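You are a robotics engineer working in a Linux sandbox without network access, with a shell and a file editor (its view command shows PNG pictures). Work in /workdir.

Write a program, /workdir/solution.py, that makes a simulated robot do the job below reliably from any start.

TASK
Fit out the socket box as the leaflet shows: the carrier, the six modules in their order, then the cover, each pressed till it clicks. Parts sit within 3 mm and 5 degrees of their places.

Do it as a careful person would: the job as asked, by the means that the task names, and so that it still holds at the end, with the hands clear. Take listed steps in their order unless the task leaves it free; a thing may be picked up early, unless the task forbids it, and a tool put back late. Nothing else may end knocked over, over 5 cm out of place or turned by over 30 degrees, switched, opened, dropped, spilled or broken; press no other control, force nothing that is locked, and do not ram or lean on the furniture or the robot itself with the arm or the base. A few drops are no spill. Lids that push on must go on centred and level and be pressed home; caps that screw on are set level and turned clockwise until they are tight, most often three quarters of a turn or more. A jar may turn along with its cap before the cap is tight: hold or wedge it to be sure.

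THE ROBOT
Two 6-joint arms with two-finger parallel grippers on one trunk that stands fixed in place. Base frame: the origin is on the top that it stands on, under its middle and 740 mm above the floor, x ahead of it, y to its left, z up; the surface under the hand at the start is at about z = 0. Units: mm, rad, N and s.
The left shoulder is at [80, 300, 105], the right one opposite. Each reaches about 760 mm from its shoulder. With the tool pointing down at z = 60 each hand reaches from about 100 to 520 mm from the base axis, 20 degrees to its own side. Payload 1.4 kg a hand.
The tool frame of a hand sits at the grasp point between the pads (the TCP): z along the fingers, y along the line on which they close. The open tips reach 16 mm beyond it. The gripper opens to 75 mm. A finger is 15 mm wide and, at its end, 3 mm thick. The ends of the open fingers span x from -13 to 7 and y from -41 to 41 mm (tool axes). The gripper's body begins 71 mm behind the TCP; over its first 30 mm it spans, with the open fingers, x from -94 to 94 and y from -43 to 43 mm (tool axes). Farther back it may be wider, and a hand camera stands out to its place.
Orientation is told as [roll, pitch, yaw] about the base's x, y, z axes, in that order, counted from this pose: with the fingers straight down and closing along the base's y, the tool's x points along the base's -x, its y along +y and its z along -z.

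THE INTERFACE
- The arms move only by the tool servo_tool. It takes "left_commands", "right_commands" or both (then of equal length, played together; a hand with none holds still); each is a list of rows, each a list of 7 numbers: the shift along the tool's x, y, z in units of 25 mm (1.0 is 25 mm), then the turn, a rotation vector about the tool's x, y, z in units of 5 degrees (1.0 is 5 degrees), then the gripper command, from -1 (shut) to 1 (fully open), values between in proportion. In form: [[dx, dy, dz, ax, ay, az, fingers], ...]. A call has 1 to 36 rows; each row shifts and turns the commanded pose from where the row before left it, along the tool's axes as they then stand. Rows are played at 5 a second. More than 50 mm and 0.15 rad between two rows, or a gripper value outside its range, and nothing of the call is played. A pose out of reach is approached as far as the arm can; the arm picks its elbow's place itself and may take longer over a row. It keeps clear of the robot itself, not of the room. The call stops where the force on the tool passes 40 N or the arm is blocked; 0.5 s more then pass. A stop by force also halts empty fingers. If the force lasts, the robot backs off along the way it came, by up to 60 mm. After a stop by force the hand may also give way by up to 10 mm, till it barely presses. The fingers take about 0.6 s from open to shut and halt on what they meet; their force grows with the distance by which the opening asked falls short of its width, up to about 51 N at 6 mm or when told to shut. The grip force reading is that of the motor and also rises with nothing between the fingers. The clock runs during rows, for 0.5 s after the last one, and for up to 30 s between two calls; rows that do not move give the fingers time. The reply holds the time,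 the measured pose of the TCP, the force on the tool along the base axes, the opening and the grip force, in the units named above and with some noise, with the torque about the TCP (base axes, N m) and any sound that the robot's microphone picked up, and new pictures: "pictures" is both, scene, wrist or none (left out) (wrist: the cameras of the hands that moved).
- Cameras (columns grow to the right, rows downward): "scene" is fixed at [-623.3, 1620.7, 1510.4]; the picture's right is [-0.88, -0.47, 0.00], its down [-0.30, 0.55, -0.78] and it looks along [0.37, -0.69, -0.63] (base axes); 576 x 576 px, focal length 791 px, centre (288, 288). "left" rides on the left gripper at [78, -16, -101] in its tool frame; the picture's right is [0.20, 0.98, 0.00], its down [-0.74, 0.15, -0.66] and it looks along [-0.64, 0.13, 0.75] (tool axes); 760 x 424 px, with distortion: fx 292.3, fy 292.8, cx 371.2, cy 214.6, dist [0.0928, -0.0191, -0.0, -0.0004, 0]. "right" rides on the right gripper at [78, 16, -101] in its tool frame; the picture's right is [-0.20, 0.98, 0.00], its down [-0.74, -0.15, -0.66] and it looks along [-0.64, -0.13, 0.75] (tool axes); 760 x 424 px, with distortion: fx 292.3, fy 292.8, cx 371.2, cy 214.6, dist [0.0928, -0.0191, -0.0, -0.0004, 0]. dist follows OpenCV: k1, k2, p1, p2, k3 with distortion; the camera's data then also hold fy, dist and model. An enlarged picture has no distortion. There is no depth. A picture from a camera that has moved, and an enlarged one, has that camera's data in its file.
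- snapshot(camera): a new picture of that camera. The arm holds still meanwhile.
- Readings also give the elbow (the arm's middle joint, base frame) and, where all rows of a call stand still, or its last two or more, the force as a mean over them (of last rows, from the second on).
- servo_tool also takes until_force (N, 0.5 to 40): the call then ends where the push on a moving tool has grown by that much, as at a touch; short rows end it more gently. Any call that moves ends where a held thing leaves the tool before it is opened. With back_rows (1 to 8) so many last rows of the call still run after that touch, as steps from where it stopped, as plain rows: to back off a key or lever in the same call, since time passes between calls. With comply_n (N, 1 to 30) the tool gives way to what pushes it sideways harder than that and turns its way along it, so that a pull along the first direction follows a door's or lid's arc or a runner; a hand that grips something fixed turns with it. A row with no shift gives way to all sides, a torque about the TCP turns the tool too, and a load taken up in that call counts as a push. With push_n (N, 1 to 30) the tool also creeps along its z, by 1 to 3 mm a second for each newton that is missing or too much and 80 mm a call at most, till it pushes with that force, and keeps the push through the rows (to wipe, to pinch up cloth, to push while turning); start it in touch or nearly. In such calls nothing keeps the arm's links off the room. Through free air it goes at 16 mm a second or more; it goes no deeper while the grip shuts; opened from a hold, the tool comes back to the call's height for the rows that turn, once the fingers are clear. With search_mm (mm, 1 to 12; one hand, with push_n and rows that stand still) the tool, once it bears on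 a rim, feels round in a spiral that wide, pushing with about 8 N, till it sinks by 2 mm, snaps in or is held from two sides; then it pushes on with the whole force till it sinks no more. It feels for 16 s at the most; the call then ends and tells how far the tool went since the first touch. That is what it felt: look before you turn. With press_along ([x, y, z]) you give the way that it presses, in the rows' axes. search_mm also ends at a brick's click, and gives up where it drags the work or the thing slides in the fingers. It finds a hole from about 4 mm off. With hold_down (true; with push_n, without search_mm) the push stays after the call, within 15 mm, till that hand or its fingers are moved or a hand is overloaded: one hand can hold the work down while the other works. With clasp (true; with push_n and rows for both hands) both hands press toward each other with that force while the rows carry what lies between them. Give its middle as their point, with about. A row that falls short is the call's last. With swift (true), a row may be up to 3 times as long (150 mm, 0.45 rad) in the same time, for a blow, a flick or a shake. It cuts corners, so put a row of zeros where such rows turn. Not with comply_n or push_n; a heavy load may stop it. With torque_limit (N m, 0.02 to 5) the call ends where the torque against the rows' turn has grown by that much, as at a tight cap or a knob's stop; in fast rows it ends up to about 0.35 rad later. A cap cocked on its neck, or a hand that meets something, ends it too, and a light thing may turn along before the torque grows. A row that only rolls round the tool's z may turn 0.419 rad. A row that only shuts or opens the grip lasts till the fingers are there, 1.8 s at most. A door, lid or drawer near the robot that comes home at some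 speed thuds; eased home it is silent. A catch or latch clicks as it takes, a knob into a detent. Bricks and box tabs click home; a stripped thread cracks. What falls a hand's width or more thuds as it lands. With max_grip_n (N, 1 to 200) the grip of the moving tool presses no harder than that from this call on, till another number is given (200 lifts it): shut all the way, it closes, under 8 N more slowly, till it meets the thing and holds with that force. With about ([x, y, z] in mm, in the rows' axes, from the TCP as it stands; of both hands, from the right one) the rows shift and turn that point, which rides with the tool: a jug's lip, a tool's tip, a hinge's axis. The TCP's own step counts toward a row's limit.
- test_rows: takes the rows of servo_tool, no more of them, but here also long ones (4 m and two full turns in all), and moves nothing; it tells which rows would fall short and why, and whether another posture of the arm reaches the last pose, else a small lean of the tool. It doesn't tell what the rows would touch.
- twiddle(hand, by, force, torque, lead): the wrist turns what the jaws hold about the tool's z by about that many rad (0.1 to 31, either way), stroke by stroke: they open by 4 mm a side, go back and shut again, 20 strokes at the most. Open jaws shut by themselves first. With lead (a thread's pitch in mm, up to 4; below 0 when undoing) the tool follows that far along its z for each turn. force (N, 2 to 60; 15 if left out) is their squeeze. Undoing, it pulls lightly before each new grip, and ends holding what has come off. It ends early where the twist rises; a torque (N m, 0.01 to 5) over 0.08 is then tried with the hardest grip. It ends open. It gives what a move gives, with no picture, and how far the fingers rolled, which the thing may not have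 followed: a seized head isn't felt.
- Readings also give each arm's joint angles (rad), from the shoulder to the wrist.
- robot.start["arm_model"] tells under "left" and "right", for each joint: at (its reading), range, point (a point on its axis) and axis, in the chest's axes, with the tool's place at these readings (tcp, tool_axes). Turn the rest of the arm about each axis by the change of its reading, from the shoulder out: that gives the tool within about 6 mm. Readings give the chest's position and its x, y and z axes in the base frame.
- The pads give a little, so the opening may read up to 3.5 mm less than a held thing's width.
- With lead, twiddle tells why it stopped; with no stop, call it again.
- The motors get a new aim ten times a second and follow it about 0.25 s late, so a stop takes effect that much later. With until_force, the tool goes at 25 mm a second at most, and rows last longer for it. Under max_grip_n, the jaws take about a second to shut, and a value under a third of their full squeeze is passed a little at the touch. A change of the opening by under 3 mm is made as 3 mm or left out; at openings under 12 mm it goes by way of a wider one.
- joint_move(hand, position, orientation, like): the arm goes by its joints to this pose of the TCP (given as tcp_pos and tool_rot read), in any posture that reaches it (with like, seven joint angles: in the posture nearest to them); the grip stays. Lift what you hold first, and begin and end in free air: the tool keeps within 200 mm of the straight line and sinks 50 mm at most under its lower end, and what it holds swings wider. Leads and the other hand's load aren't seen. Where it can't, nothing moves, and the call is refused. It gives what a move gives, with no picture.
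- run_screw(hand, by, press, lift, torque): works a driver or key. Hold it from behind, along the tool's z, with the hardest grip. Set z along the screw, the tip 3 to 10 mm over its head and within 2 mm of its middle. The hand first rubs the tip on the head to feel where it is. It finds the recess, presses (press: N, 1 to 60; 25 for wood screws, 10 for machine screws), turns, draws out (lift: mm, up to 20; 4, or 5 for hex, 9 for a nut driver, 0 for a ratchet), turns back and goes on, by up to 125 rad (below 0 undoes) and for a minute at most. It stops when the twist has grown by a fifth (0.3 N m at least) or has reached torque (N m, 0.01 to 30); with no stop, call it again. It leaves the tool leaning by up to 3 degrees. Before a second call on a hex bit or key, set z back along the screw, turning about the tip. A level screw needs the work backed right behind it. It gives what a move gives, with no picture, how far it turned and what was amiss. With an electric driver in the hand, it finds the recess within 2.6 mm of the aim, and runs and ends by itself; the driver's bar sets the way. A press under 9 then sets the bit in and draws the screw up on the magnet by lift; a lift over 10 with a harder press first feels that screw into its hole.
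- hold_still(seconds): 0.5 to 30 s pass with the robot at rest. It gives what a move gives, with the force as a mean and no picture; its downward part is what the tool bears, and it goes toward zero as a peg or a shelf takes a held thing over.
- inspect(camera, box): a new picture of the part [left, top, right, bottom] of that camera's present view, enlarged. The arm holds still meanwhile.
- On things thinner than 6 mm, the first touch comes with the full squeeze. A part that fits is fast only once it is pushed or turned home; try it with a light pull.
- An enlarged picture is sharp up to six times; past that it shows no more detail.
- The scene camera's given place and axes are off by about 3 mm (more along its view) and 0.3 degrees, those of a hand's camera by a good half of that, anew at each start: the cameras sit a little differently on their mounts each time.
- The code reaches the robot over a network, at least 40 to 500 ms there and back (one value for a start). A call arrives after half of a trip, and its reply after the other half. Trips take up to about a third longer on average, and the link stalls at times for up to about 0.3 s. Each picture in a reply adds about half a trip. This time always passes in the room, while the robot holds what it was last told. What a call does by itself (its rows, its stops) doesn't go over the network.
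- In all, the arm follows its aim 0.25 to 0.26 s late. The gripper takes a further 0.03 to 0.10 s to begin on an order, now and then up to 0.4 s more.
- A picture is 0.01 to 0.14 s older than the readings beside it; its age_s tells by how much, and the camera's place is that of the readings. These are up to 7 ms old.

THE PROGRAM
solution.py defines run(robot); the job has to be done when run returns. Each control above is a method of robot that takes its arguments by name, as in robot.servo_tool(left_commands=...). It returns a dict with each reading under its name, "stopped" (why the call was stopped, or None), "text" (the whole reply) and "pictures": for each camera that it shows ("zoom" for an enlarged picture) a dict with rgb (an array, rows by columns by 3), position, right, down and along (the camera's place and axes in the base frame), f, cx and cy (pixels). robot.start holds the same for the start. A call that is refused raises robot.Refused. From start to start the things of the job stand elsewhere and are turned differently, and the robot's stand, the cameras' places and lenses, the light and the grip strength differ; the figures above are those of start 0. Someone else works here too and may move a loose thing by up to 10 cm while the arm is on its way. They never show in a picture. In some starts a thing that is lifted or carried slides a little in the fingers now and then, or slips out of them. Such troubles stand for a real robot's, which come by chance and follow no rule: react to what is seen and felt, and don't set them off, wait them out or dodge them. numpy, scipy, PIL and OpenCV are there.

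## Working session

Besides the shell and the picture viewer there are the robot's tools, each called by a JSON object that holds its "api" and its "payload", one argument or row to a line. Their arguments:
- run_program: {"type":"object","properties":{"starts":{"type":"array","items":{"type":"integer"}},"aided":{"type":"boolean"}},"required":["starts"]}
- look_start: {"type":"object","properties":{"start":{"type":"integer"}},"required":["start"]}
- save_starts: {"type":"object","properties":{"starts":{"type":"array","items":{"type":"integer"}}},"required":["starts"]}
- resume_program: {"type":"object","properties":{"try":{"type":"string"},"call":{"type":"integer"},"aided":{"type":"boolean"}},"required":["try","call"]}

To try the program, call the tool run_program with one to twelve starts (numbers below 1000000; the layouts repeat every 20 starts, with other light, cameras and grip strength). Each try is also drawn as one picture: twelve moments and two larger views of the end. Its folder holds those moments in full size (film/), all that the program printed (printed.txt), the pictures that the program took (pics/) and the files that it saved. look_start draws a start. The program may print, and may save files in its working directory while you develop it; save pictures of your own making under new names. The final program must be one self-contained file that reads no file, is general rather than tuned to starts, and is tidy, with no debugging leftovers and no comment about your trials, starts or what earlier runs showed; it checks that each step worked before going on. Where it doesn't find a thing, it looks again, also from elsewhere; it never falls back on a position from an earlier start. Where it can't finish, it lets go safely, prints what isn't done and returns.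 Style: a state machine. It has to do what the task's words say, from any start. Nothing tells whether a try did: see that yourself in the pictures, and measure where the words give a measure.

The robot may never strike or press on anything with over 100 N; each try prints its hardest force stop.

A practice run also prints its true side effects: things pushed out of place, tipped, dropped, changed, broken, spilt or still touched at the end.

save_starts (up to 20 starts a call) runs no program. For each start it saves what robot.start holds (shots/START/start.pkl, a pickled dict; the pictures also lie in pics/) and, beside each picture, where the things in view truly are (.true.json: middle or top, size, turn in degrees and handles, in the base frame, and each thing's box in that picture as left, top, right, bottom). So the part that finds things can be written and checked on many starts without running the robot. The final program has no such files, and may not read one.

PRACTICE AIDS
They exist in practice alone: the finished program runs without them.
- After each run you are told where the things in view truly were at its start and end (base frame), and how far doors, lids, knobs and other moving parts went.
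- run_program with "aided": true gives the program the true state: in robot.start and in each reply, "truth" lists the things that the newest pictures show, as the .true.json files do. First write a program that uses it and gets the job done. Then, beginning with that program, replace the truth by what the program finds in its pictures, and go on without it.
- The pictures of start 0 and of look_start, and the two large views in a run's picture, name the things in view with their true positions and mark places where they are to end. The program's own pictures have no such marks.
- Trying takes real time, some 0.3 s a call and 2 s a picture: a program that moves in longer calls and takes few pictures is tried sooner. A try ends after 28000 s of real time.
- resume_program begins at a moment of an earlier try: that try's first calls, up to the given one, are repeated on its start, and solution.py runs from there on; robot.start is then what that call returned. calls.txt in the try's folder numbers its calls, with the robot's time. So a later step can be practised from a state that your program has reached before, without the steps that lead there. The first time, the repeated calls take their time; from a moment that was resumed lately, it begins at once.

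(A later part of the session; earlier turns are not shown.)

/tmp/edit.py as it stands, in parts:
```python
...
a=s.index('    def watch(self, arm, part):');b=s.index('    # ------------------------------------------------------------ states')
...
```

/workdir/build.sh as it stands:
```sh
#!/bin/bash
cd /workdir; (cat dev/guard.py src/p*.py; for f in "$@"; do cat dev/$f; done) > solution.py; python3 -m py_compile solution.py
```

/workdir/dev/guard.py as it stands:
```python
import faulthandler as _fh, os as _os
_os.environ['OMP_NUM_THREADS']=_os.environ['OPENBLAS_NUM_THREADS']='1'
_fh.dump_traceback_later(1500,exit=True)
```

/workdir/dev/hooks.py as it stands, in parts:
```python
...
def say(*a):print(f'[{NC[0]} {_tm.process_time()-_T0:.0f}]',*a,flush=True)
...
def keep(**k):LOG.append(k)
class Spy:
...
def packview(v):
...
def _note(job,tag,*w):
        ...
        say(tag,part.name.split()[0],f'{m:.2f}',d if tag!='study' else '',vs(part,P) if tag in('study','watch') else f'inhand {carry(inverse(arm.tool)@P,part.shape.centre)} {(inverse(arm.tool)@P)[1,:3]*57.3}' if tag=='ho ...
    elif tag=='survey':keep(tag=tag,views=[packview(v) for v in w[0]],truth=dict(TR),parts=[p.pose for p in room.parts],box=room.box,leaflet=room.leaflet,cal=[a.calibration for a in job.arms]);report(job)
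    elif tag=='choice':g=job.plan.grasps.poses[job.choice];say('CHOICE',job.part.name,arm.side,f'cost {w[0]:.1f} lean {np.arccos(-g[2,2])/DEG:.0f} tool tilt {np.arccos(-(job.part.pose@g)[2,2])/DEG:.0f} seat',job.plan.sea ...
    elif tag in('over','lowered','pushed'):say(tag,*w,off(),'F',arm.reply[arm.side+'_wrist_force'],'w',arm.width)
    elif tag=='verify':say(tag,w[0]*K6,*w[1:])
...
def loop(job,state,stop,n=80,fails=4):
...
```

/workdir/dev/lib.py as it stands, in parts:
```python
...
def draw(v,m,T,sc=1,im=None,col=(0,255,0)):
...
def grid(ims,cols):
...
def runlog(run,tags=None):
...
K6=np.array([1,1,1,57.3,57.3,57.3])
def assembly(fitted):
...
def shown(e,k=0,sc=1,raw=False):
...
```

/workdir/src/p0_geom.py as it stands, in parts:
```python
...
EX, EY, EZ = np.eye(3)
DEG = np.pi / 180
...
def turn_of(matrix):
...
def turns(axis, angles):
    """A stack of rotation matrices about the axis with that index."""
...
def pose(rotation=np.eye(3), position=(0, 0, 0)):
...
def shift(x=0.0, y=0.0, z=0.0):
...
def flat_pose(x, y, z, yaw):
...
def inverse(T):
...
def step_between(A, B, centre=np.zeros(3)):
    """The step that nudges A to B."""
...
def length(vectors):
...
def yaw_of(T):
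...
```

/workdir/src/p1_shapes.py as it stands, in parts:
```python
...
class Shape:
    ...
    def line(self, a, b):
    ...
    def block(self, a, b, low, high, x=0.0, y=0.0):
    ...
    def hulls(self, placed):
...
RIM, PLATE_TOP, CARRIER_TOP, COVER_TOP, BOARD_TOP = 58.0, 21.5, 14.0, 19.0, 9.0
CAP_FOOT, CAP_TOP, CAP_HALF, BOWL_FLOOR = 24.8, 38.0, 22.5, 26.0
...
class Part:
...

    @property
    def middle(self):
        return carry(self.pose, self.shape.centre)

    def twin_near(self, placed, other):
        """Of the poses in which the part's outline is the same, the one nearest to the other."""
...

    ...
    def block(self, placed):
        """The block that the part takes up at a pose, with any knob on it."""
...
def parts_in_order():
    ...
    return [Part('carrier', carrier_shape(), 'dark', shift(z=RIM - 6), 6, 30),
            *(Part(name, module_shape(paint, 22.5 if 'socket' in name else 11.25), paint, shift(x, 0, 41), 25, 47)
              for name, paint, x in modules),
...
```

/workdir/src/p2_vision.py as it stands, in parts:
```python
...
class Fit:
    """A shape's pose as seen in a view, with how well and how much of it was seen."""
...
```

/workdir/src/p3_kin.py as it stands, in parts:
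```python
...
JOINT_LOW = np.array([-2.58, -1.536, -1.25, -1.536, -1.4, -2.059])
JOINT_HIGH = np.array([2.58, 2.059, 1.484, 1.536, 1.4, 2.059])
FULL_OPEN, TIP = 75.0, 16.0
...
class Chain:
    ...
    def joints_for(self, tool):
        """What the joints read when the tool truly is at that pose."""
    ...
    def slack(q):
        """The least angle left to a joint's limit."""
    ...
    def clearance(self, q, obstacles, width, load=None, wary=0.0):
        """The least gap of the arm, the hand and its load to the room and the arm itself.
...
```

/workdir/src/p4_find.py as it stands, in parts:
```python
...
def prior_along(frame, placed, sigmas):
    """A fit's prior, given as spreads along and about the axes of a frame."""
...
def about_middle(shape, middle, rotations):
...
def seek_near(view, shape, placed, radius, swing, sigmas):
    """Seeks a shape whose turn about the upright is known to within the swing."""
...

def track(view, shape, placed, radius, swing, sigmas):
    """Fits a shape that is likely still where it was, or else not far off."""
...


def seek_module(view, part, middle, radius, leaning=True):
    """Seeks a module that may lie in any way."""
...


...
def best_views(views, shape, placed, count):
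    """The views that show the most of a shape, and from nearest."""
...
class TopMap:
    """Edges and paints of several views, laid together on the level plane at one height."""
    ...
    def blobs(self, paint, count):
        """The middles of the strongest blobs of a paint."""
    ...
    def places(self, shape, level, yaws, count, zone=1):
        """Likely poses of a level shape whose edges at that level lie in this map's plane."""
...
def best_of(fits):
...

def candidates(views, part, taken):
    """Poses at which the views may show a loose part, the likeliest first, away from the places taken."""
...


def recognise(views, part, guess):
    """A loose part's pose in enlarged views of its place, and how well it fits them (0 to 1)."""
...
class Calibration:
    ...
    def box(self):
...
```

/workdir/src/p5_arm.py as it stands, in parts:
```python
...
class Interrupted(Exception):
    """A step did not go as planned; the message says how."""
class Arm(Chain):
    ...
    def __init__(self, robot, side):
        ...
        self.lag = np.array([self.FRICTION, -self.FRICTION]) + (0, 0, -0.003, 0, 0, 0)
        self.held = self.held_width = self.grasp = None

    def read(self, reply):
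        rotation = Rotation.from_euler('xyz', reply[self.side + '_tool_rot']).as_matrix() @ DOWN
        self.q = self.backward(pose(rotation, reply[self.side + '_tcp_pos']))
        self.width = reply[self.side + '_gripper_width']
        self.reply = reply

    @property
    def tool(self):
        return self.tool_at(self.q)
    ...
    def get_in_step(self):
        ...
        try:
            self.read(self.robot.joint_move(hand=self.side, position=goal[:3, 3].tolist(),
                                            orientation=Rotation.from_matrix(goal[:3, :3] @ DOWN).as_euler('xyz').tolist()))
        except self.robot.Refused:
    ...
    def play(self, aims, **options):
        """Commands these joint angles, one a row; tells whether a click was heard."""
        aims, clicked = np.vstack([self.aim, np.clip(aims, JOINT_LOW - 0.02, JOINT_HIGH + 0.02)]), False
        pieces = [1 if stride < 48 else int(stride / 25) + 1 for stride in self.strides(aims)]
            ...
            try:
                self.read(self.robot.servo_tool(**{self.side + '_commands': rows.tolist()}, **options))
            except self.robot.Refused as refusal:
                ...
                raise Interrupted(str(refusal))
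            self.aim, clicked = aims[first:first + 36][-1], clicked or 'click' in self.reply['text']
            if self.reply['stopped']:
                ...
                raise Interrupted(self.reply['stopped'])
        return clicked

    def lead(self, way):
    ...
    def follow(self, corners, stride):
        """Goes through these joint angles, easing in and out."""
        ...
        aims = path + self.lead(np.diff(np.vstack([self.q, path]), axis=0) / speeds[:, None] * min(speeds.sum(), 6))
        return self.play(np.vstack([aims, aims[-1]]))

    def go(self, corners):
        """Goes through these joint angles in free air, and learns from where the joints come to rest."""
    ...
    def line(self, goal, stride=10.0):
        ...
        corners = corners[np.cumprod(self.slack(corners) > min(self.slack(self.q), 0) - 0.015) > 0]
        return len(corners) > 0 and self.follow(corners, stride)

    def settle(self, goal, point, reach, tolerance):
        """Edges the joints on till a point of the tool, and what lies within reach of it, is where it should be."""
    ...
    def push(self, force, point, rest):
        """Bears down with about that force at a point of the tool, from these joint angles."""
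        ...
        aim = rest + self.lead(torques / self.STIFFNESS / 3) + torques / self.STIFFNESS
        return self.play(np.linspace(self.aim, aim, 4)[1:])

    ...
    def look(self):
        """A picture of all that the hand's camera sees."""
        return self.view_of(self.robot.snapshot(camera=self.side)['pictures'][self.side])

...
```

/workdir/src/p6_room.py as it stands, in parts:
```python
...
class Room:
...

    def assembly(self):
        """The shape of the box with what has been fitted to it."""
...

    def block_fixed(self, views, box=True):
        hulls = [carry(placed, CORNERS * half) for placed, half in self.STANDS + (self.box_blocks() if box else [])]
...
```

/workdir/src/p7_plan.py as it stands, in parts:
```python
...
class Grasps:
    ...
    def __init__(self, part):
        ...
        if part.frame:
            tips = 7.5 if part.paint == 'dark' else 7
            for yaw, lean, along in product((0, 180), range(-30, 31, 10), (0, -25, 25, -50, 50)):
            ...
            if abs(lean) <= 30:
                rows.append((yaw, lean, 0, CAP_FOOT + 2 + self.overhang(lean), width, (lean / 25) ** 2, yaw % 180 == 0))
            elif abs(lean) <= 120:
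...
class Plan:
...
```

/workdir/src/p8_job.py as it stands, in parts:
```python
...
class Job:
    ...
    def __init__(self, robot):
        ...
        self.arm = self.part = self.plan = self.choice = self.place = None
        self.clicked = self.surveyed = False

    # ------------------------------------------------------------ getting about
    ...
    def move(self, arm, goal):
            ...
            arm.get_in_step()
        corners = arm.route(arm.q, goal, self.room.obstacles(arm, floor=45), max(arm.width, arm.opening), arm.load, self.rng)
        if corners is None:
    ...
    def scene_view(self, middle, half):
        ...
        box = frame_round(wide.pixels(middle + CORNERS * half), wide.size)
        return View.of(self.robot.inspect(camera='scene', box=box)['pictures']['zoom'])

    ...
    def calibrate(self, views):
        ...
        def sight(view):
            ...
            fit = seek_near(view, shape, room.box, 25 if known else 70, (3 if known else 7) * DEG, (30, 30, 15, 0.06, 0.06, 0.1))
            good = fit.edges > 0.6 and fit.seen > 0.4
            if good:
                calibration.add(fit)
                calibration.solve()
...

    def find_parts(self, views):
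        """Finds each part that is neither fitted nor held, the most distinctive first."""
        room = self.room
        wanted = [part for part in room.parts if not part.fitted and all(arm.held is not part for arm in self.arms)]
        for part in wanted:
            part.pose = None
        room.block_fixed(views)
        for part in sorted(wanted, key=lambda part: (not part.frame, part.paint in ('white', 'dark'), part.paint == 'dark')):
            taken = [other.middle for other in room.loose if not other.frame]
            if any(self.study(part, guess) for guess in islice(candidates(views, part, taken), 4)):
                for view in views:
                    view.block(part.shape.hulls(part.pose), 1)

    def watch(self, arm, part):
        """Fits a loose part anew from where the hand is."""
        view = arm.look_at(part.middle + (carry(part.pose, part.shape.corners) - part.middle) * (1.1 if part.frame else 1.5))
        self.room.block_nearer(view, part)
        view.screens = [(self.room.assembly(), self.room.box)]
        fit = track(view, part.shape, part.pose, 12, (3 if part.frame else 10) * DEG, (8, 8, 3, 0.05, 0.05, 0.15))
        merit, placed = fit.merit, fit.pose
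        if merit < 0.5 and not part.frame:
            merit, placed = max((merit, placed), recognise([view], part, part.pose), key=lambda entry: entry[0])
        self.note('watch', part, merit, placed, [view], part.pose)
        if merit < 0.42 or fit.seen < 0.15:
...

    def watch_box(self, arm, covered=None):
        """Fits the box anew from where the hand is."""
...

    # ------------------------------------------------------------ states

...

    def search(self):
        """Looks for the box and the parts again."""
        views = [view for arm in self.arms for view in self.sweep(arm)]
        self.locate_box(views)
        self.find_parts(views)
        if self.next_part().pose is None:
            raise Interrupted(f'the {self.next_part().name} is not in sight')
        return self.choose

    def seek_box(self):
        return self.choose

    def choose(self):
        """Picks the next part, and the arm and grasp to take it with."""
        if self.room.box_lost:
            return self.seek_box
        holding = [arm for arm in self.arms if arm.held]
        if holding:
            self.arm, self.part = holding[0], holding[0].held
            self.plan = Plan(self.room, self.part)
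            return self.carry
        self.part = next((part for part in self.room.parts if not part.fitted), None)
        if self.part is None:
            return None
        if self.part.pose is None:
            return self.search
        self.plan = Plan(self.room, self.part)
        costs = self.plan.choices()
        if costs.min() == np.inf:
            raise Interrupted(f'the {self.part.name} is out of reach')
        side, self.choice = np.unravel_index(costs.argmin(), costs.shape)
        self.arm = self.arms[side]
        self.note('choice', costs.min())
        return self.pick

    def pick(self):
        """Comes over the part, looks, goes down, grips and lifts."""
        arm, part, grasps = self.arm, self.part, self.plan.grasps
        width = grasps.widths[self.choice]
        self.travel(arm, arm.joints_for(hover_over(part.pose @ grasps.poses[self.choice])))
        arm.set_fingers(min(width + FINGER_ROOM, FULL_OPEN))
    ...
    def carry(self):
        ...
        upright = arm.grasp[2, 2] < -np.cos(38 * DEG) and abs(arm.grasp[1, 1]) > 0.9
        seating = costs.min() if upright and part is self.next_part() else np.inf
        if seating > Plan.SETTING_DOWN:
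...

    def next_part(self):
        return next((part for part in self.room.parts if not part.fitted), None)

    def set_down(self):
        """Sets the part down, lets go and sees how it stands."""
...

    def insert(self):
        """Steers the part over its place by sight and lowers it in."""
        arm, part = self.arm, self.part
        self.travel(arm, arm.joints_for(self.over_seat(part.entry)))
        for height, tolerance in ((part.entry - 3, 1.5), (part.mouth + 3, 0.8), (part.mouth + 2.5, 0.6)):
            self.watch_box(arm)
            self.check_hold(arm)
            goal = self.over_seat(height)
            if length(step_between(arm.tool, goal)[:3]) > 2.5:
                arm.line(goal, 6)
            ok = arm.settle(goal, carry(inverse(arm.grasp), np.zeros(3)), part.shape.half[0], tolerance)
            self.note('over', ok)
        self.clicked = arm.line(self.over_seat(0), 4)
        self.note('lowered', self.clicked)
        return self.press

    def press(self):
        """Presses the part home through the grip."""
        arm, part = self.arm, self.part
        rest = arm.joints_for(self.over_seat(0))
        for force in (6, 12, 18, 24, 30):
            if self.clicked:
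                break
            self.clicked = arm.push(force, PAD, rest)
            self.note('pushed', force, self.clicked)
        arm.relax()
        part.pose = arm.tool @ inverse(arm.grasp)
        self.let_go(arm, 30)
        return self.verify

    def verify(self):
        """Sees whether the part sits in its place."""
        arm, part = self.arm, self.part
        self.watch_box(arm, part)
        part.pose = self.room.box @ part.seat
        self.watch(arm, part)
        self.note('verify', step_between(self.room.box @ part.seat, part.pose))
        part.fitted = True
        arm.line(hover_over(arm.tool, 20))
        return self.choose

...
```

```bash
cd /workdir && sed -n '17,200p' runs/017_start0/printed.txt | cut -c1-170 | head -64; echo; sed -n '17,200p' runs/017_start2/printed.txt | cut -c1-170 | head -36
```

```text
[120 40] == choose 
[120 40] CHOICE carrier left cost 0.7 lean 0 tool tilt 0 seat 0.3621020082475406
[120 40] == pick 
[125 40] watch carrier 0.70 [-1.2 -0.5 -0.5 -0.7  0.1 -0.1] [ 0.5  0.4 -0.4] tilt 1/0 yaw 0
[128 41] watch carrier 0.70 [-0.3 -0.1  0.1 -0.1  0.  -0. ] [ 0.8  0.5 -0.2] tilt 1/0 yaw 0
[131 41] down [0.6 0.2 1.9]
[132 41] grip 51.1 51.8
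[134 41] hold carrier 0.70 [ 2.5  0.2 -1.4 -0.1 -0.7 -0.3] inhand [-1.  -0.1 15.8] [-0.4 57.3  0.6]
[134 41] == carry 
[134 41] == insert 
[137 41] box carrier 0.73 [-0.9 -1.4  0.5 -0.1  0.1 -0.3] 
[138 41] hold carrier 0.66 [-0.6 -0.3  0.9  0.4  0.5  0.2] inhand [-0.5 -0.4 14.9] [-0.2 57.3  0.2]
[142 41] over True [-0.8 -0.2 25.6 -0.1  0.1 -0.1] F [-2.1, 3.9, -4.6] w 51.0
[143 41] box carrier 0.68 [-0.4 -0.3  0.6 -0.   0.   0.1] 
[144 42] hold carrier 0.66 [-0.  -0.   0.1  0.1  0.  -0. ] inhand [-0.5 -0.5 14.9] [-0.2 57.3  0.1]
[149 42] over True [ 0.2 -0.2  8.3 -0.  -0.  -0.1] F [-0.6, 2.3, -3.1] w 51.0
[150 42] box carrier 0.65 [ 1.5 -0.1  0.2  0.  -0.1  0.1] 
[151 42] hold carrier 0.61 [-0.1 -0.1  0.3  0.6  0.1 -0.1] inhand [-0.3 -0.5 14.5] [-0.3 57.3 -0.5]
[152 42] over True [-0.  -0.2  8.4  0.1  0.   0. ] F [-1.8, 0.7, -2.7] w 51.0
[153 42] lowered False [-0.7  0.8  1.5  0.2  0.   0. ] F [1.2, -2.3, 5.3] w 51.0
[153 42] == press carrier
[154 42] pushed 6 False [-1.1  0.5  1.   0.2  0.1 -0.1] F [0.2, -1.0, 6.9] w 51.0
[155 42] pushed 12 False [-1.5  1.  -0.2  0.2  0.2 -0.1] F [2.0, -0.7, 14.1] w 51.0
[156 42] pushed 18 False [-1.6  1.4 -0.6  0.2  0.3  0. ] F [-0.1, -1.4, 18.3] w 51.0
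[157 42] pushed 24 False [-3.2  1.6 -2.9  0.4  0.7 -0.1] F [0.7, -2.4, 24.4] w 51.1
[158 42] pushed 30 False [-3.8  1.8 -5.3  0.5  1.1 -0.1] F [1.5, -2.8, 27.8] w 51.1
[160 42] TEXT None heard: snap
[161 42] == verify carrier
[162 42] box carrier 0.60 [-1.   2.1 -0.  -0.   0.   0.2] 
[163 42] watch carrier 0.66 [-1.  -0.   0.7 -0.6  0.4 -0. ] [1.  0.5 1.6] tilt 1/0 yaw 0
[163 42] verify [-1.  -0.1  0.7 -0.6  0.4 -0. ]
[164 42] == choose 
[164 43] CHOICE white socket right cost 1.5 lean 10 tool tilt 10 seat 0.9739735835495377
[164 43] == pick 
[169 43] watch white 0.60 [-1.   1.3  1.3 -0.1  0.2  0.3] [-0.6 -3.   1.5] tilt 1/0 yaw 1
[172 43] watch white 0.57 [ 0.   0.7 -0.6  0.1 -0.  -0.2] [-0.8 -2.3  0.9] tilt 1/0 yaw 0
[174 43] down [-0.7  0.7 -0.1]
[175 43] grip 44.2 44.5
[177 43] hold white 0.53 [ 0.7 -1.3 -1.4  0.1  0.1 -0.1] inhand [-2.  -0.7 26. ] [-0.  57.3 -0.1]
[177 43] == carry 
[177 43] == insert 
[179 43] box white 0.65 [-0.9 -1.1 -1.1  0.2  0.  -0. ] 
[180 43] hold white 0.60 [-0.2  0.   0.9  0.  -0.2  0. ] inhand [-1.6 -0.6 25.1] [ 0.  57.3 -0.1]
[184 43] over True [ 0.4 -0.6 42.5 -0.3 -0.1 -0.1] F [0.5, 0.0, -3.9] w 44.2
[185 44] box white 0.64 [ 1.   0.4  1.2 -0.   0.   0.1] 
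[186 44] hold white 0.59 [-0.1  0.3  0.1  0.9  0.1  0.2] inhand [-1.5 -0.3 25. ] [ 0.2 57.3 -1.1]
[187 44] over True [-0.3 -0.2 28.7  0.2 -0.  -0.1] F [0.4, 0.8, 1.8] w 44.2
[188 44] box white 0.63 [ 0.7  0.1 -1.1 -0.  -0.1 -0.1] 
[189 44] hold white 0.60 [ 0.  -0.2 -0.1 -0.5 -0.  -0.1] inhand [-1.6 -0.5 25.1] [ 0.2 57.3 -0.6]
[199 44] over True [-0.3 -0.2 26.9 -0.5 -0.3  0.1] F [4.1, 7.5, 2.2] w 44.2
[200 44] lowered False [-1.4  0.3  3.6  0.   0.2 -0.1] F [3.2, 5.7, 5.4] w 44.2
[200 44] == press white socket
[201 44] pushed 6 False [-0.4  0.1  1.7  0.  -0.2  0. ] F [0.2, 1.7, 8.7] w 44.2
[202 44] pushed 12 False [-0.5 -0.6  0.4 -0.1 -0.3  0.1] F [0.4, 1.4, 14.9] w 44.2
[203 44] TEXT None heard: snap
[203 44] pushed 18 False [ 0.2 -2.2 -2.  -0.5 -0.5  0.2] F [-0.4, 0.2, 21.6] w 44.2
[204 44] pushed 24 False [ 0.  -4.  -5.3 -1.  -0.6  0.4] F [-0.3, 1.0, 26.5] w 44.2
[205 44] pushed 30 False [ 0.4 -4.7 -8.6 -1.2 -0.9  0.3] F [0.6, 4.5, 32.2] w 44.2
[208 44] == verify white socket
[209 45] box white 0.65 [-0.7 -0.5  0.1  0.1  0.   0.1] 
[210 45] watch white 0.62 [-0.6  0.1  2.6 -0.4 -0.5 -0. ] [ 0.8 -1.3  1.4] tilt 1/0 yaw 0
[210 45] verify [-0.5 -0.   2.6 -0.4 -0.5 -0. ]
[211 45] == choose 
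[211 46] CHOICE black rocker right cost 8.0 lean 40 tool tilt 46 seat inf

[165 59] missing []
[165 59] left [ 0.6  0.2 -0.3 -3.9 -2.   2.1] [-0.1  0.6  0.4 -0.1 -0.2  0. ] [-16.3   1.9  -0.1   0.4  -0.5   0. ]
[165 59] right [ 0.1  0.6  0.2  1.4 -0.5 -8. ] [-1.6  0.9 -0.2  0.2 -0.1 -0. ] [ 7.3  5.9 -2.4 -0.4 -0.8  0. ]
[165 59] == choose 
[165 59] CHOICE carrier left cost 6.7 lean 0 tool tilt 1 seat inf
[165 59] == pick 
[170 60] watch carrier 0.69 [ 0.6 -0.4  1.4  0.6 -0.1 -0.5] [-0.9  0.8  1.6] tilt 1/0 yaw -0
[173 60] watch carrier 0.69 [ 0.8  1.2 -0.1 -0.3 -0.2  0.2] [-0.2  2.1  1.4] tilt 0/0 yaw 0
[175 60] down [-0.1  0.2 -0.4]
[176 60] grip 51.0 51.8
[178 60] hold carrier 0.71 [ 0.7 -0.6 -0.4 -0.1 -0.3  0.2] inhand [ 0.6 -0.4 16.8] [ 0.1 57.3  0.1]
[178 60] == carry 
[178 60] == insert 
[180 60] box carrier 0.78 [-6.7  0.6  0.6  0.5  0.9 -0.1] 
[181 60] hold carrier 0.71 [ 0.3  0.3  0.4 -0.5 -0.2  0.1] inhand [ 0.9 -0.7 16.4] [ -0.3 -57.3  -0.4]
[184 60] over True [-0.3  0.  24.9 -0.1 -0.  -0.3] F [0.5, -0.9, -1.6] w 51.0
[185 61] box carrier 0.74 [-1.   0.3  0.8 -0.5 -0.9  0.1] 
[186 61] hold carrier 0.72 [-0.1 -0.1 -0.1 -0.1  0.1  0. ] inhand [ 0.8 -0.6 16.4] [ -0.3 -57.3  -0.5]
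[189 61] over True [ 0.2  0.6  8.9  0.1  0.2 -0.1] F [-4.3, 4.1, -1.9] w 51.0
[190 61] box carrier 0.72 [ 0.4 -0.3 -0.1 -0.1  0.   0.1] 
[191 61] hold carrier 0.68 [ 0.1  0.   0.2 -0.2 -0.1 -0.1] inhand [ 0.9 -0.6 16.2] [ -0.2 -57.3  -0.7]
[194 61] over True [-0.2  0.   7.8 -0.1 -0.2  0.2] F [2.8, -4.4, 1.3] w 51.0
[195 61] lowered False [-0.1  1.1  3.5  0.   0.  -0. ] F [5.3, -5.4, 7.8] w 51.0
[195 61] == press carrier
[196 61] pushed 6 False [-0.8  0.3  2.6 -0.1  0.3  0. ] F [1.8, -2.1, 10.7] w 51.0
[197 61] pushed 12 False [-1.   0.3  2.1 -0.4  0.4  0. ] F [3.5, -2.5, 17.1] w 51.0
[198 61] pushed 18 False [ 0.1 -0.8  0.5 -0.5  0.3 -0. ] F [3.1, -3.2, 22.0] w 51.0
[199 61] pushed 24 False [ 0.  -1.6 -0.2 -0.7  0.3  0.1] F [-0.3, -1.9, 26.2] w 51.0
[200 61] pushed 30 False [ 0.2 -2.3 -4.7 -1.2 -0.  -0. ] F [2.7, -4.1, 30.9] w 51.2
[203 61] == verify carrier
[204 61] box carrier 0.66 [ 0.3 -0.7 -1.1  0.2 -0.   0.1] 
[205 62] watch carrier 0.71 [-0.7  0.3  4.3 -1.2  1.4  0.1] [-0.5  2.7  1.9] tilt 2/2 yaw 1
[205 62] verify [-0.9  0.2  4.3 -1.2  1.4  0.1]
[206 62] == choose 
[206 62] CHOICE white socket right cost 1.1 lean 20 tool tilt 20 seat 0.35298167817073256
[206 62] == pick 
```

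```bash
cd /workdir && head -16 runs/017_start2/printed.txt | cut -c1-150; cat > dev/v3.py <<'E'
exec(open('/workdir/dev/lib.py').read())
L=runlog('017_start2',['box'])[:2]+runlog('017_start0',['box'])[:1]
ims=[]
for e in L:
    B=L[0]['guess'] if e is L[1] else e['guess']
    v=e['views'][0];m=assembly(e['fitted'])
    f=Fit(v,m,B,(2,2,1.5,.002,.002,.01),(3,2,1.3,.8,.5));print(e['n'],step_between(B,f.pose,np.array([0,0,58.]))*K6,f'{f.edges:.2f} {f.paint:.2f} {f.merit:.2f} {f.seen:.2f}',e['m'])
    ims+=[shown(e),draw(v,m,f.pose)]
cv2.imwrite('/workdir/pics/a.png',grid(ims,2))
E
python3 dev/v3.py
```

```text
[0 0] == survey 
[51 19] INTERRUPTED the box is not where it was
[51 19] == recover 
[51 19] == survey 
[133 37] study cover 0.73  [0.8 2.1 0.9] tilt 0/0 yaw -0
[138 41] study carrier 0.59  [-1.6  1.1  0.2] tilt 1/0 yaw 0
[144 43] study yellow 0.72  [-1.4  1.7  0.9] tilt 85/85 yaw -4
[148 44] study green 0.76  [-1.9  0.4 -0. ] tilt 86/85 yaw -14
[153 47] study blue 0.75  [0.3 3.5 0.4] tilt 83/84 yaw 1
[157 48] study red 0.73  [-1.7  0.8  0.2] tilt 1/0 yaw -0
[161 51] study white 0.69  [-1.3  0.2  0.7] tilt 1/0 yaw -0
[165 53] study black 0.59  [-0.   3.9  2.7] tilt 90/93 yaw -11
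[165 59] box [-0.1  2.4  0.4] yaw 0.4
[165 59] leaflet [ 3.9 -8.7  0. ] yaw -0.6
[165 59] coverboard [ 0.9  2.3 -0.5] yaw -179.6
[165 59] moduleboard [-1.5  1.1 -0.5] yaw 180.0
180 [ 0.11  0.83  0.15  0.19  0.01 -0.  ] 0.81 0.00 0.24 0.25 0.7760842764036942
185 [1.16 0.82 0.94 0.12 0.01 0.02] 0.76 0.70 0.60 0.21 0.7447901263007821
137 [-0.93 -1.39  0.52 -0.11  0.06 -0.27] 0.72 0.70 0.57 0.31 0.7269788034300165
```

View /workdir/pics/a.png

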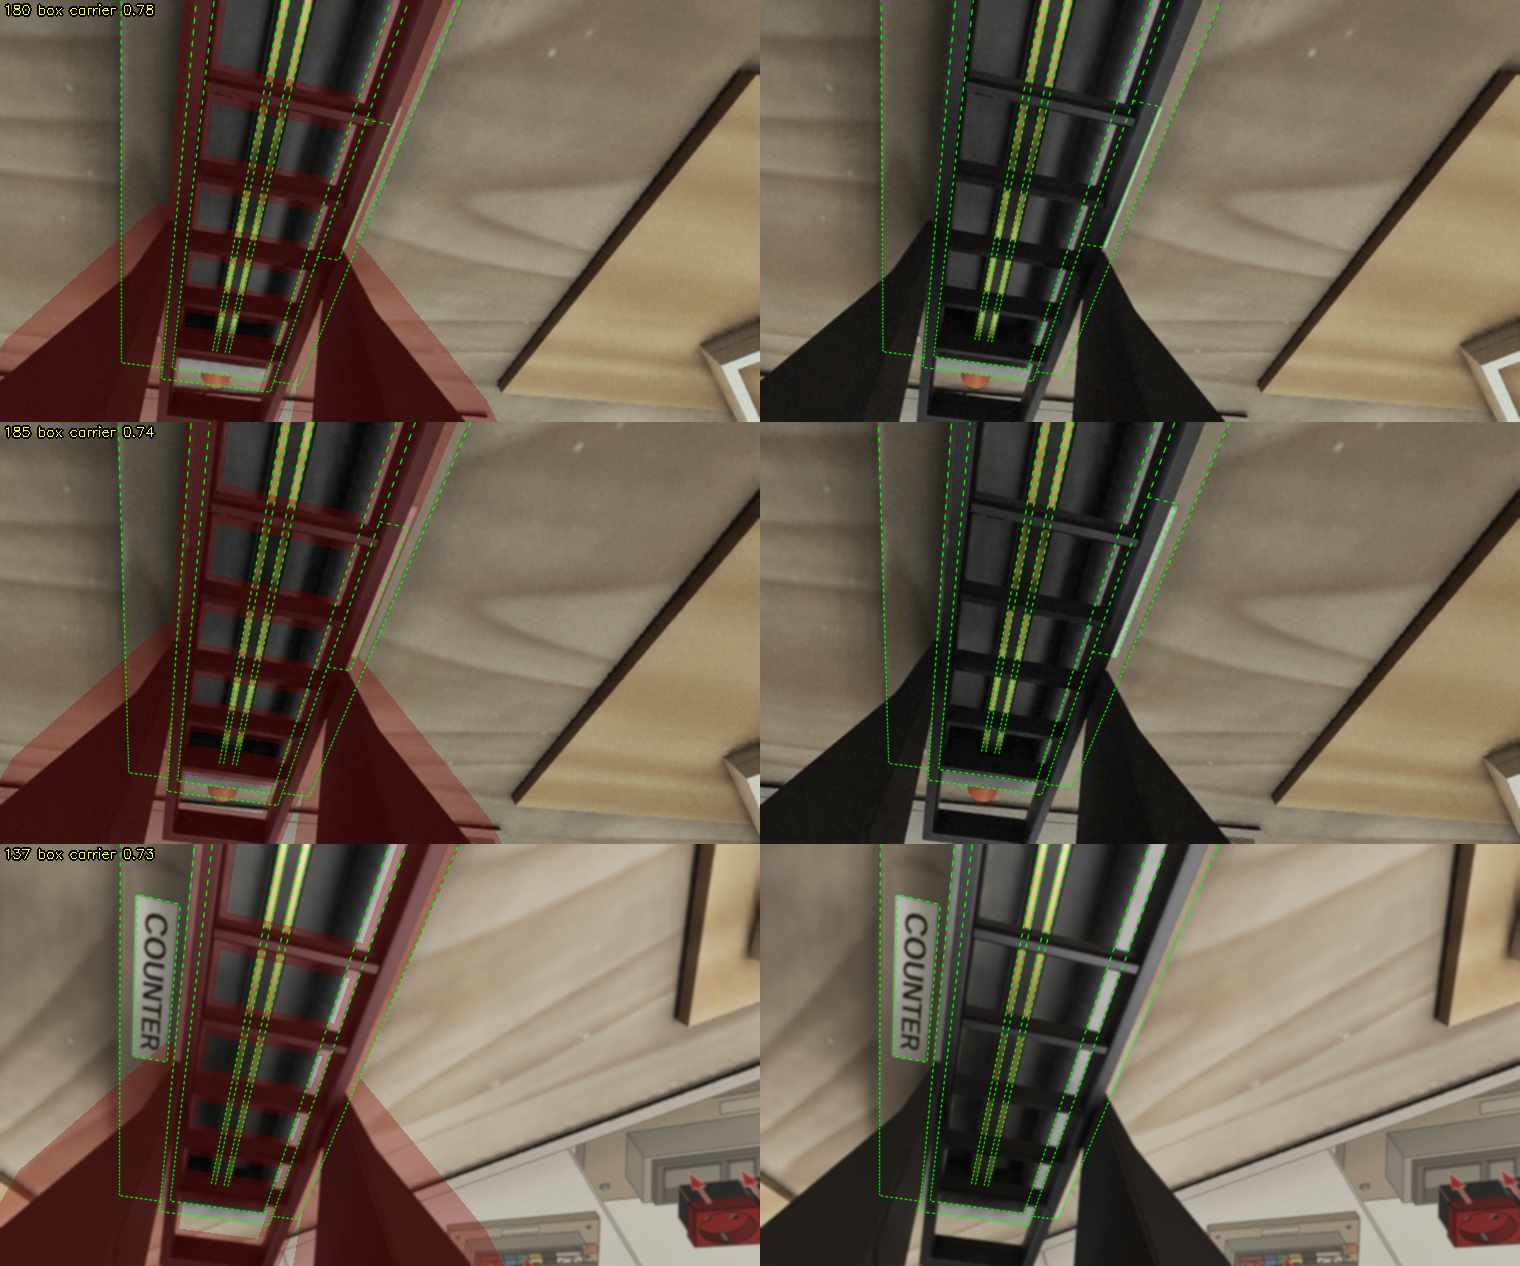

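```bash
cd /workdir && cat > dev/ed.py <<'E'
def sub(f,a,b):
    import glob
    f=glob.glob(f'/workdir/src/{f}*')[0] if '/' not in f else f
    s=open(f).read();assert s.count(a)==1,(f,s.count(a),a);open(f,'w').write(s.replace(a,b))
def span(f,a,z,b):
    import glob
    f=glob.glob(f'/workdir/src/{f}*')[0] if '/' not in f else f
    s=open(f).read();assert s.count(a)==1,(f,s.count(a),a);i=s.index(a);j=s.index(z,i+1) if z else len(s);open(f,'w').write(s[:i]+b+s[j:])
E
cat > /tmp/e.py <<'E'
exec(open('/workdir/dev/ed.py').read())
sub('p1',"shift(x, 0, 41), 25, 47)","shift(x, 0, 41.5), 24.5, 46)")
span('p4','def track(','def seek_module(','''def track(view, shape, placed, radius, swing, sigmas, frame=np.eye(4)):
    """Fits a shape that is likely still where it was, or else has been pushed a little."""
    def fit_from(start):
        return Fit(view, shape, start, prior_along(frame, start, sigmas), (3, 2, 1.3, 0.8, 0.5))

    steady = fit_from(placed)
    if not radius:
        return steady
    found = seek_near(view, shape, placed, radius, swing, (radius, radius, 5, 0.05, 0.05, 0.1)).pose
    spin = turn_of(found[:3, :3] @ placed[:3, :3].T)[2]
    eye, old, new = view.camera[:3, 3], carry(placed, shape.centre), carry(found, shape.centre)
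    level = eye + (new - eye) * (old - eye)[2] / min((new - eye)[2], -1)
    pushed = fit_from(about_middle(shape, level, [turns(2, spin) @ placed[:3, :3]])[0])
    return pushed if pushed.edges > steady.edges + 0.05 else steady


''')
span('p4','def candidates(','def recognise(','''def candidates(views, part, height, taken):
    """Poses at which the views may show a loose part at about that height, the likeliest first, away from the places taken."""
    shape, top_map, found, taken = part.shape, TopMap(views, height), [], list(taken)
    if part.frame:
        for placed in top_map.places(shape, 2 * shape.half[2], np.arange(0, 180, 3) * DEG, 3, top_map.in_reach):
            fit = best_of(seek_near(view, shape, placed, 12, 2.5 * DEG, (20, 20, 7, 0.08, 0.06, 0.1))
                          for view in best_views(views, shape, placed, 2))
            found += [(fit.score, fit.pose)] if fit else []
    else:
        for middle in top_map.blobs(part.paint, 4) + (top_map.blobs('dark', 4) if part.paint == 'white' else []):
            chosen = best_views(views, shape, pose(position=middle - shape.centre), 3)
            for fit in seek_module(chosen[0], part, middle, 28, False)[:2] if chosen else []:
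                others = [seek_near(view, shape, fit.pose, 20, 0, (20, 20, 7, 0.05, 0.05, 0.05)).score for view in chosen[1:]]
                found.append(((fit.score + max(others, default=0.3)) / 2, fit.pose))
            if found and max(merit for merit, _ in found) > 0.62:
                break
    for _, placed in sorted(found, key=lambda entry: -entry[0]):
        middle = carry(placed, shape.centre)
        if all(length(middle - place) > 22 for place in taken):
            taken.append(middle)
            yield placed


''')
# arm: one way in for all calls
sub('p5',"""        self.held = self.held_width = self.grasp = None

""",'''        self.held = self.held_width = self.grasp = None
        self.clicked = False

    def call(self, control, **arguments):
        """Calls a control of the robot, and listens for the click of a part."""
        reply = getattr(self.robot, control)(**arguments)
        self.clicked = self.clicked or any(sound in reply['text'] for sound in ('snap', 'click'))
        return reply

''')
sub('p5',"""self.read(self.robot.joint_move(hand=self.side, position=goal[:3, 3].tolist(),
                                            orientation""","""self.read(self.call('joint_move', hand=self.side, position=goal[:3, 3].tolist(),
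                                orientation""")
sub('p5','''one a row; tells whether a click was heard."""
        aims, clicked = np.vstack([self.aim, np.clip(aims, JOINT_LOW - 0.02, JOINT_HIGH + 0.02)]), False''','''one a row."""
        aims = np.vstack([self.aim, np.clip(aims, JOINT_LOW - 0.02, JOINT_HIGH + 0.02)])''')
sub('p5',"self.robot.servo_tool(**","self.call('servo_tool', **")
sub('p5',"self.aim, clicked = aims[first:first + 36][-1], clicked or 'click' in self.reply['text']","self.aim = aims[first:first + 36][-1]")
sub('p5',"        return clicked\n","")
sub('p5',"return self.play(np.vstack([aims, aims[-1]]))","self.play(np.vstack([aims, aims[-1]]))")
sub('p5',"        return len(corners) > 0 and self.follow(corners, stride)","        if len(corners):\n            self.follow(corners, stride)")
sub('p5',"return self.play(np.linspace(self.aim, aim, 4)[1:])","self.play(np.linspace(self.aim, aim, 4)[1:])")
sub('p5',"self.robot.snapshot(camera","self.call('snapshot', camera")
sub('p5',"self.robot.inspect(camera","self.call('inspect', camera")
sub('p7',"tips = 7.5 if","tips = 8.5 if")
sub('p7',"CAP_FOOT + 2 + self","CAP_FOOT + 3 + self")
sub('p6',"    def assembly(self):",'''    @property
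    def next_part(self):
        return next((part for part in self.parts if not part.fitted), None)

    def assembly(self):''')
sub('p6',"def block_fixed(self, views, box=True):","def block_fixed(self, views, box):")
# job
sub('p8',"self.room.obstacles(arm, floor=45), max","self.room.obstacles(arm, floor=85 if self.room.box_lost else 45), max")
sub('p8',"        self.clicked = self.surveyed = False\n","        self.surveyed, self.taps = False, 0\n")
sub('p8',"""            good = fit.edges > 0.6 and fit.seen > 0.4
""","""            good = fit.edges > 0.6 and fit.seen > 0.4
            self.note('sight', good, fit)
""")
span('p8','    def find_parts(self, views):','    def watch(self','''    def find_parts(self, views):
        """Finds each loose part that is no longer where it was seen, on the table or else on the box."""
        room = self.room
        for part in room.loose:
            fits = [track(view, part.shape, part.pose, 8, 0, (3, 3, 2, 0.02, 0.02, 0.05))
                    for view in best_views(views, part.shape, part.pose, 3)]
            if max((fit.score for fit in fits), default=0) < 0.45 and not self.study(part, part.pose):
                part.pose = None
        unblocked = [view.blocked for view in views]
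        for on_box in (False, True):
            for view, blocked in zip(views, unblocked):
                view.blocked = blocked.copy()
                view.block([hull for part in room.loose for hull in part.shape.hulls(part.pose)], 1)
            room.block_fixed(views, not on_box)
            missing = [part for part in room.parts if part.pose is None and not part.fitted]
            for part in sorted(missing, key=lambda part: (not part.frame, part.paint in ('white', 'dark'), part.paint == 'dark')):
                taken = [other.middle for other in room.loose if not other.frame]
                height = RIM + part.entry / 2 + 8 * part.frame * (part.paint == 'white') if on_box else 23
                if any(self.study(part, guess) for guess in islice(candidates(views, part, height, taken), 3 if on_box else 5)):
                    for view in views:
                        view.block(part.shape.hulls(part.pose), 1)

''')
span('p8','    def watch_box(self','    # ------------------------------------------------------------ states','''    def watch_box(self, arm, along=2.0, covered=None):
        """Fits the box anew from where the hand is; its place along its length is known to within that much."""
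        room, shape = self.room, self.room.assembly()
        view = self.without_load(arm.look_at(carry(room.box, shape.corners)))
        if covered:
            view.block(covered.shape.hulls(covered.pose), 2)
        level = flat_pose(*room.box[:2, 3], room.box_height, yaw_of(room.box))
        fit = track(view, shape, level, 8 if along > 1 else 0, 1.5 * DEG, (along, 2, 1, 0.001, 0.001, 0.01), level)
        self.note('box', self.part or room.parts[0], fit.edges, fit.pose, [view], room.box)
        if fit.edges < 0.48 or fit.seen < 0.08:
            room.box_lost = True
            raise Interrupted('the box is not where it was')
        room.box = fit.pose

''')
span('p8','    def search(self):','    def pick(self):','''    def search(self):
        """Looks for the box and the parts again."""
        room = self.room
        views = [view for arm in self.arms for view in self.sweep(arm)]
        shape = room.assembly()
        fits = [track(view, shape, room.box, 8, 0, (3, 3, 2, 0.003, 0.003, 0.01)) for view in best_views(views, shape, room.box, 3)]
        if room.box_lost or max((fit.edges for fit in fits), default=0) < 0.5:
            self.locate_box(views)
            room.box_lost = False
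            for arm in self.arms:
                for goal in self.viewpoints(arm, shape, room.box, 1, 200, 420):
                    self.travel(arm, goal)
                    self.watch_box(arm)
        if not any(arm.held for arm in self.arms):
            self.find_parts(views)
            if room.next_part.pose is None:
                raise Interrupted(f'the {room.next_part.name} is not in sight')
        return self.choose

    def choose(self):
        """Picks the next part, or one that is in its way, and the arm and grasp to take it with."""
        room, part = self.room, self.room.next_part
        if part is None:
            return None
        if room.box_lost or part.pose is None:
            return self.search
        for arm in self.arms:
            if arm.held:
                self.arm, self.part, self.plan = arm, arm.held, Plan(room, arm.held)
                return self.carry
        plan = Plan(room, part)
        cost = plan.choices().min()
        for other in sorted(room.loose, key=lambda other: length(other.middle - part.middle))[1:4]:
            if cost > 15 + plan.choices((other,)).min() + Plan.SETTING_DOWN:
                clearing = Plan(room, other)
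                if clearing.choices().min() < min(cost, 60):
                    plan = clearing
                    break
        costs = plan.choices()
        if costs.min() == np.inf:
            raise Interrupted(f'the {part.name} is out of reach')
        side, self.choice = np.unravel_index(costs.argmin(), costs.shape)
        self.arm, self.part, self.plan = self.arms[side], plan.part, plan
        self.note('choice', costs.min())
        return self.pick

''')
sub('p8',"part is self.next_part() else","part is self.room.next_part else")
sub('p8',"""    def next_part(self):
        return next((part for part in self.room.parts if not part.fitted), None)

""","")
span('p8','    def insert(self):',None,'''    def insert(self):
        """Steers the part over its place by sight and lowers it in."""
        arm, part, room = self.arm, self.part, self.room
        along = 2
        if part.frame:
            aside = [arm.joints_for(shift(*side * 70 * room.box[:3, 1]) @ self.over_seat(part.entry + 15)) for side in (1, -1)]
            obstacles = room.obstacles(arm, planning=True)
            aside = [q for q in aside if arm.slack(q) > 0.03 and arm.clearance(q[None], obstacles, arm.width, arm.load)[0] > 15]
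            for goal in aside:
                self.travel(arm, goal)
                self.watch_box(arm, along)
                along = 0.4
            along = min(along, 2) / 2
        self.travel(arm, arm.joints_for(self.over_seat(part.entry)))
        for height, tolerance in ((part.entry - 3, 1.5), (part.mouth + 3, 0.8), (part.mouth + 2.5, 0.7)):
            self.watch_box(arm, along)
            self.check_hold(arm)
            goal = self.over_seat(height)
            if length(step_between(arm.tool, goal)[:3]) > 2.5:
                arm.line(goal, 6)
            arm.settle(goal, carry(inverse(arm.grasp), np.zeros(3)), part.shape.half[0], tolerance)
            self.note('over')
        arm.clicked, self.taps = False, 0
        arm.line(self.over_seat(0), 4)
        self.note('lowered', arm.clicked)
        if self.height_over_seat() > 14:
            arm.line(self.over_seat(part.entry))
            raise Interrupted(f'the {part.name} did not go in')
        return self.press

    def height_over_seat(self):
        return step_between(self.room.box @ self.part.seat, self.arm.tool @ inverse(self.arm.grasp))[2]

    def bear_down(self, tool):
        """Presses ever harder from that pose of the tool, till the part clicks."""
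        arm = self.arm
        try:
            for force in (8, 14, 20, 26, 32):
                if not arm.clicked:
                    arm.push(force, PAD, arm.joints_for(tool))
                    self.note('pushed', force, arm.clicked)
            arm.relax()
        except Interrupted as reason:
            print('The press ended early:', reason)

    def press(self):
        """Presses the part home through the grip, and lets go."""
        self.bear_down(self.over_seat(0))
        self.part.pose = self.room.box @ self.part.seat
        self.let_go(self.arm, 35)
        return self.verify

    def verify(self):
        """Sees whether the part sits in its place. If not, it is pressed again or taken up anew."""
        arm, part = self.arm, self.part
        part.fitted = arm.clicked
        if not part.fitted:
            self.watch_box(arm, covered=part)
            self.watch(arm, part)
            miss = step_between(self.room.box @ part.seat, part.pose)
            self.note('verify', miss)
            if length(miss[:2]) < 3.5 and miss[2] < 10 and self.taps < 2:
                return self.tap
            part.fitted = self.taps > 0 and length(miss[:3]) < 1.5 and length(miss[3:]) < 1.5 * DEG
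        arm.line(hover_over(arm.tool, 20))
        return self.choose

    def tap(self):
        """Presses on the part with the fingertips: in a socket's bowl, on the carrier's middle rib, else on the rims."""
        arm, part = self.arm, self.part
        self.taps += 1
        top, opening = ((BOWL_FLOOR, 0) if part.socket else (CAP_TOP, 34) if not part.frame else
                        (CARRIER_TOP, 20) if part.paint == 'dark' else (COVER_TOP, 50))
        rotation = self.over_seat(0)[:3, :3]
        goal = pose(rotation, carry(self.room.box @ part.seat, top * EZ) - rotation @ (1, 0, TIP))
        above = 16 if part.socket else 7
        arm.line(hover_over(goal, above + 8))
        arm.set_fingers(opening)
        arm.line(hover_over(goal, above), 6)
        arm.settle(hover_over(goal, above), PAD, 25, 1.0)
        arm.line(goal, 4)
        self.bear_down(goal)
        arm.line(hover_over(goal, above + 15))
        arm.set_fingers(min(arm.held_width + FINGER_ROOM, FULL_OPEN))
        return self.verify

    def recover(self):
        """Frees the hands after a setback."""
        for arm in self.arms:
            if arm.held and arm.width < arm.held_width - 6:
                arm.held.pose, arm.held = None, None
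            if arm.held is None and arm.opening == 0 and arm.width > 5:
                arm.set_fingers(min(arm.width + FINGER_ROOM, FULL_OPEN))
            if arm.tool[2, 3] < 115:
                arm.line(hover_over(arm.tool, min(45, 125 - arm.tool[2, 3])))
        return self.choose if self.surveyed else self.survey
''')
H='/workdir/dev/hooks.py'
sub(H,"    elif tag=='survey'","""    elif tag=='sight':
        if not w[0]:say('BADSIGHT',w[1].view.arm.side,f'{w[1].edges:.2f} {w[1].seen:.2f}');keep(tag='box',n=NC[0],part='carrier',m=w[1].edges,P=w[1].pose,guess=room.box,views=[packview(w[1].view)],fitted=[0]*8,truth=dict(TR))
    elif tag=='survey'""")
sub(H,"say(tag,*w,off(),'F'","say(tag,*w,off() if arm.held else '','F'")
E
python3 /tmp/e.py
cat > dev/x3.py <<'E'
def run(robot):
    job=Job(Spy(robot));loop(job,job.survey,lambda job,state:False,150,8)
    say('FITTED',[int(p.fitted) for p in job.room.parts])
E
sed -i 's/1500/3000/' dev/guard.py; ./build.sh hooks.py x3.py
```

```text
(no output)
```

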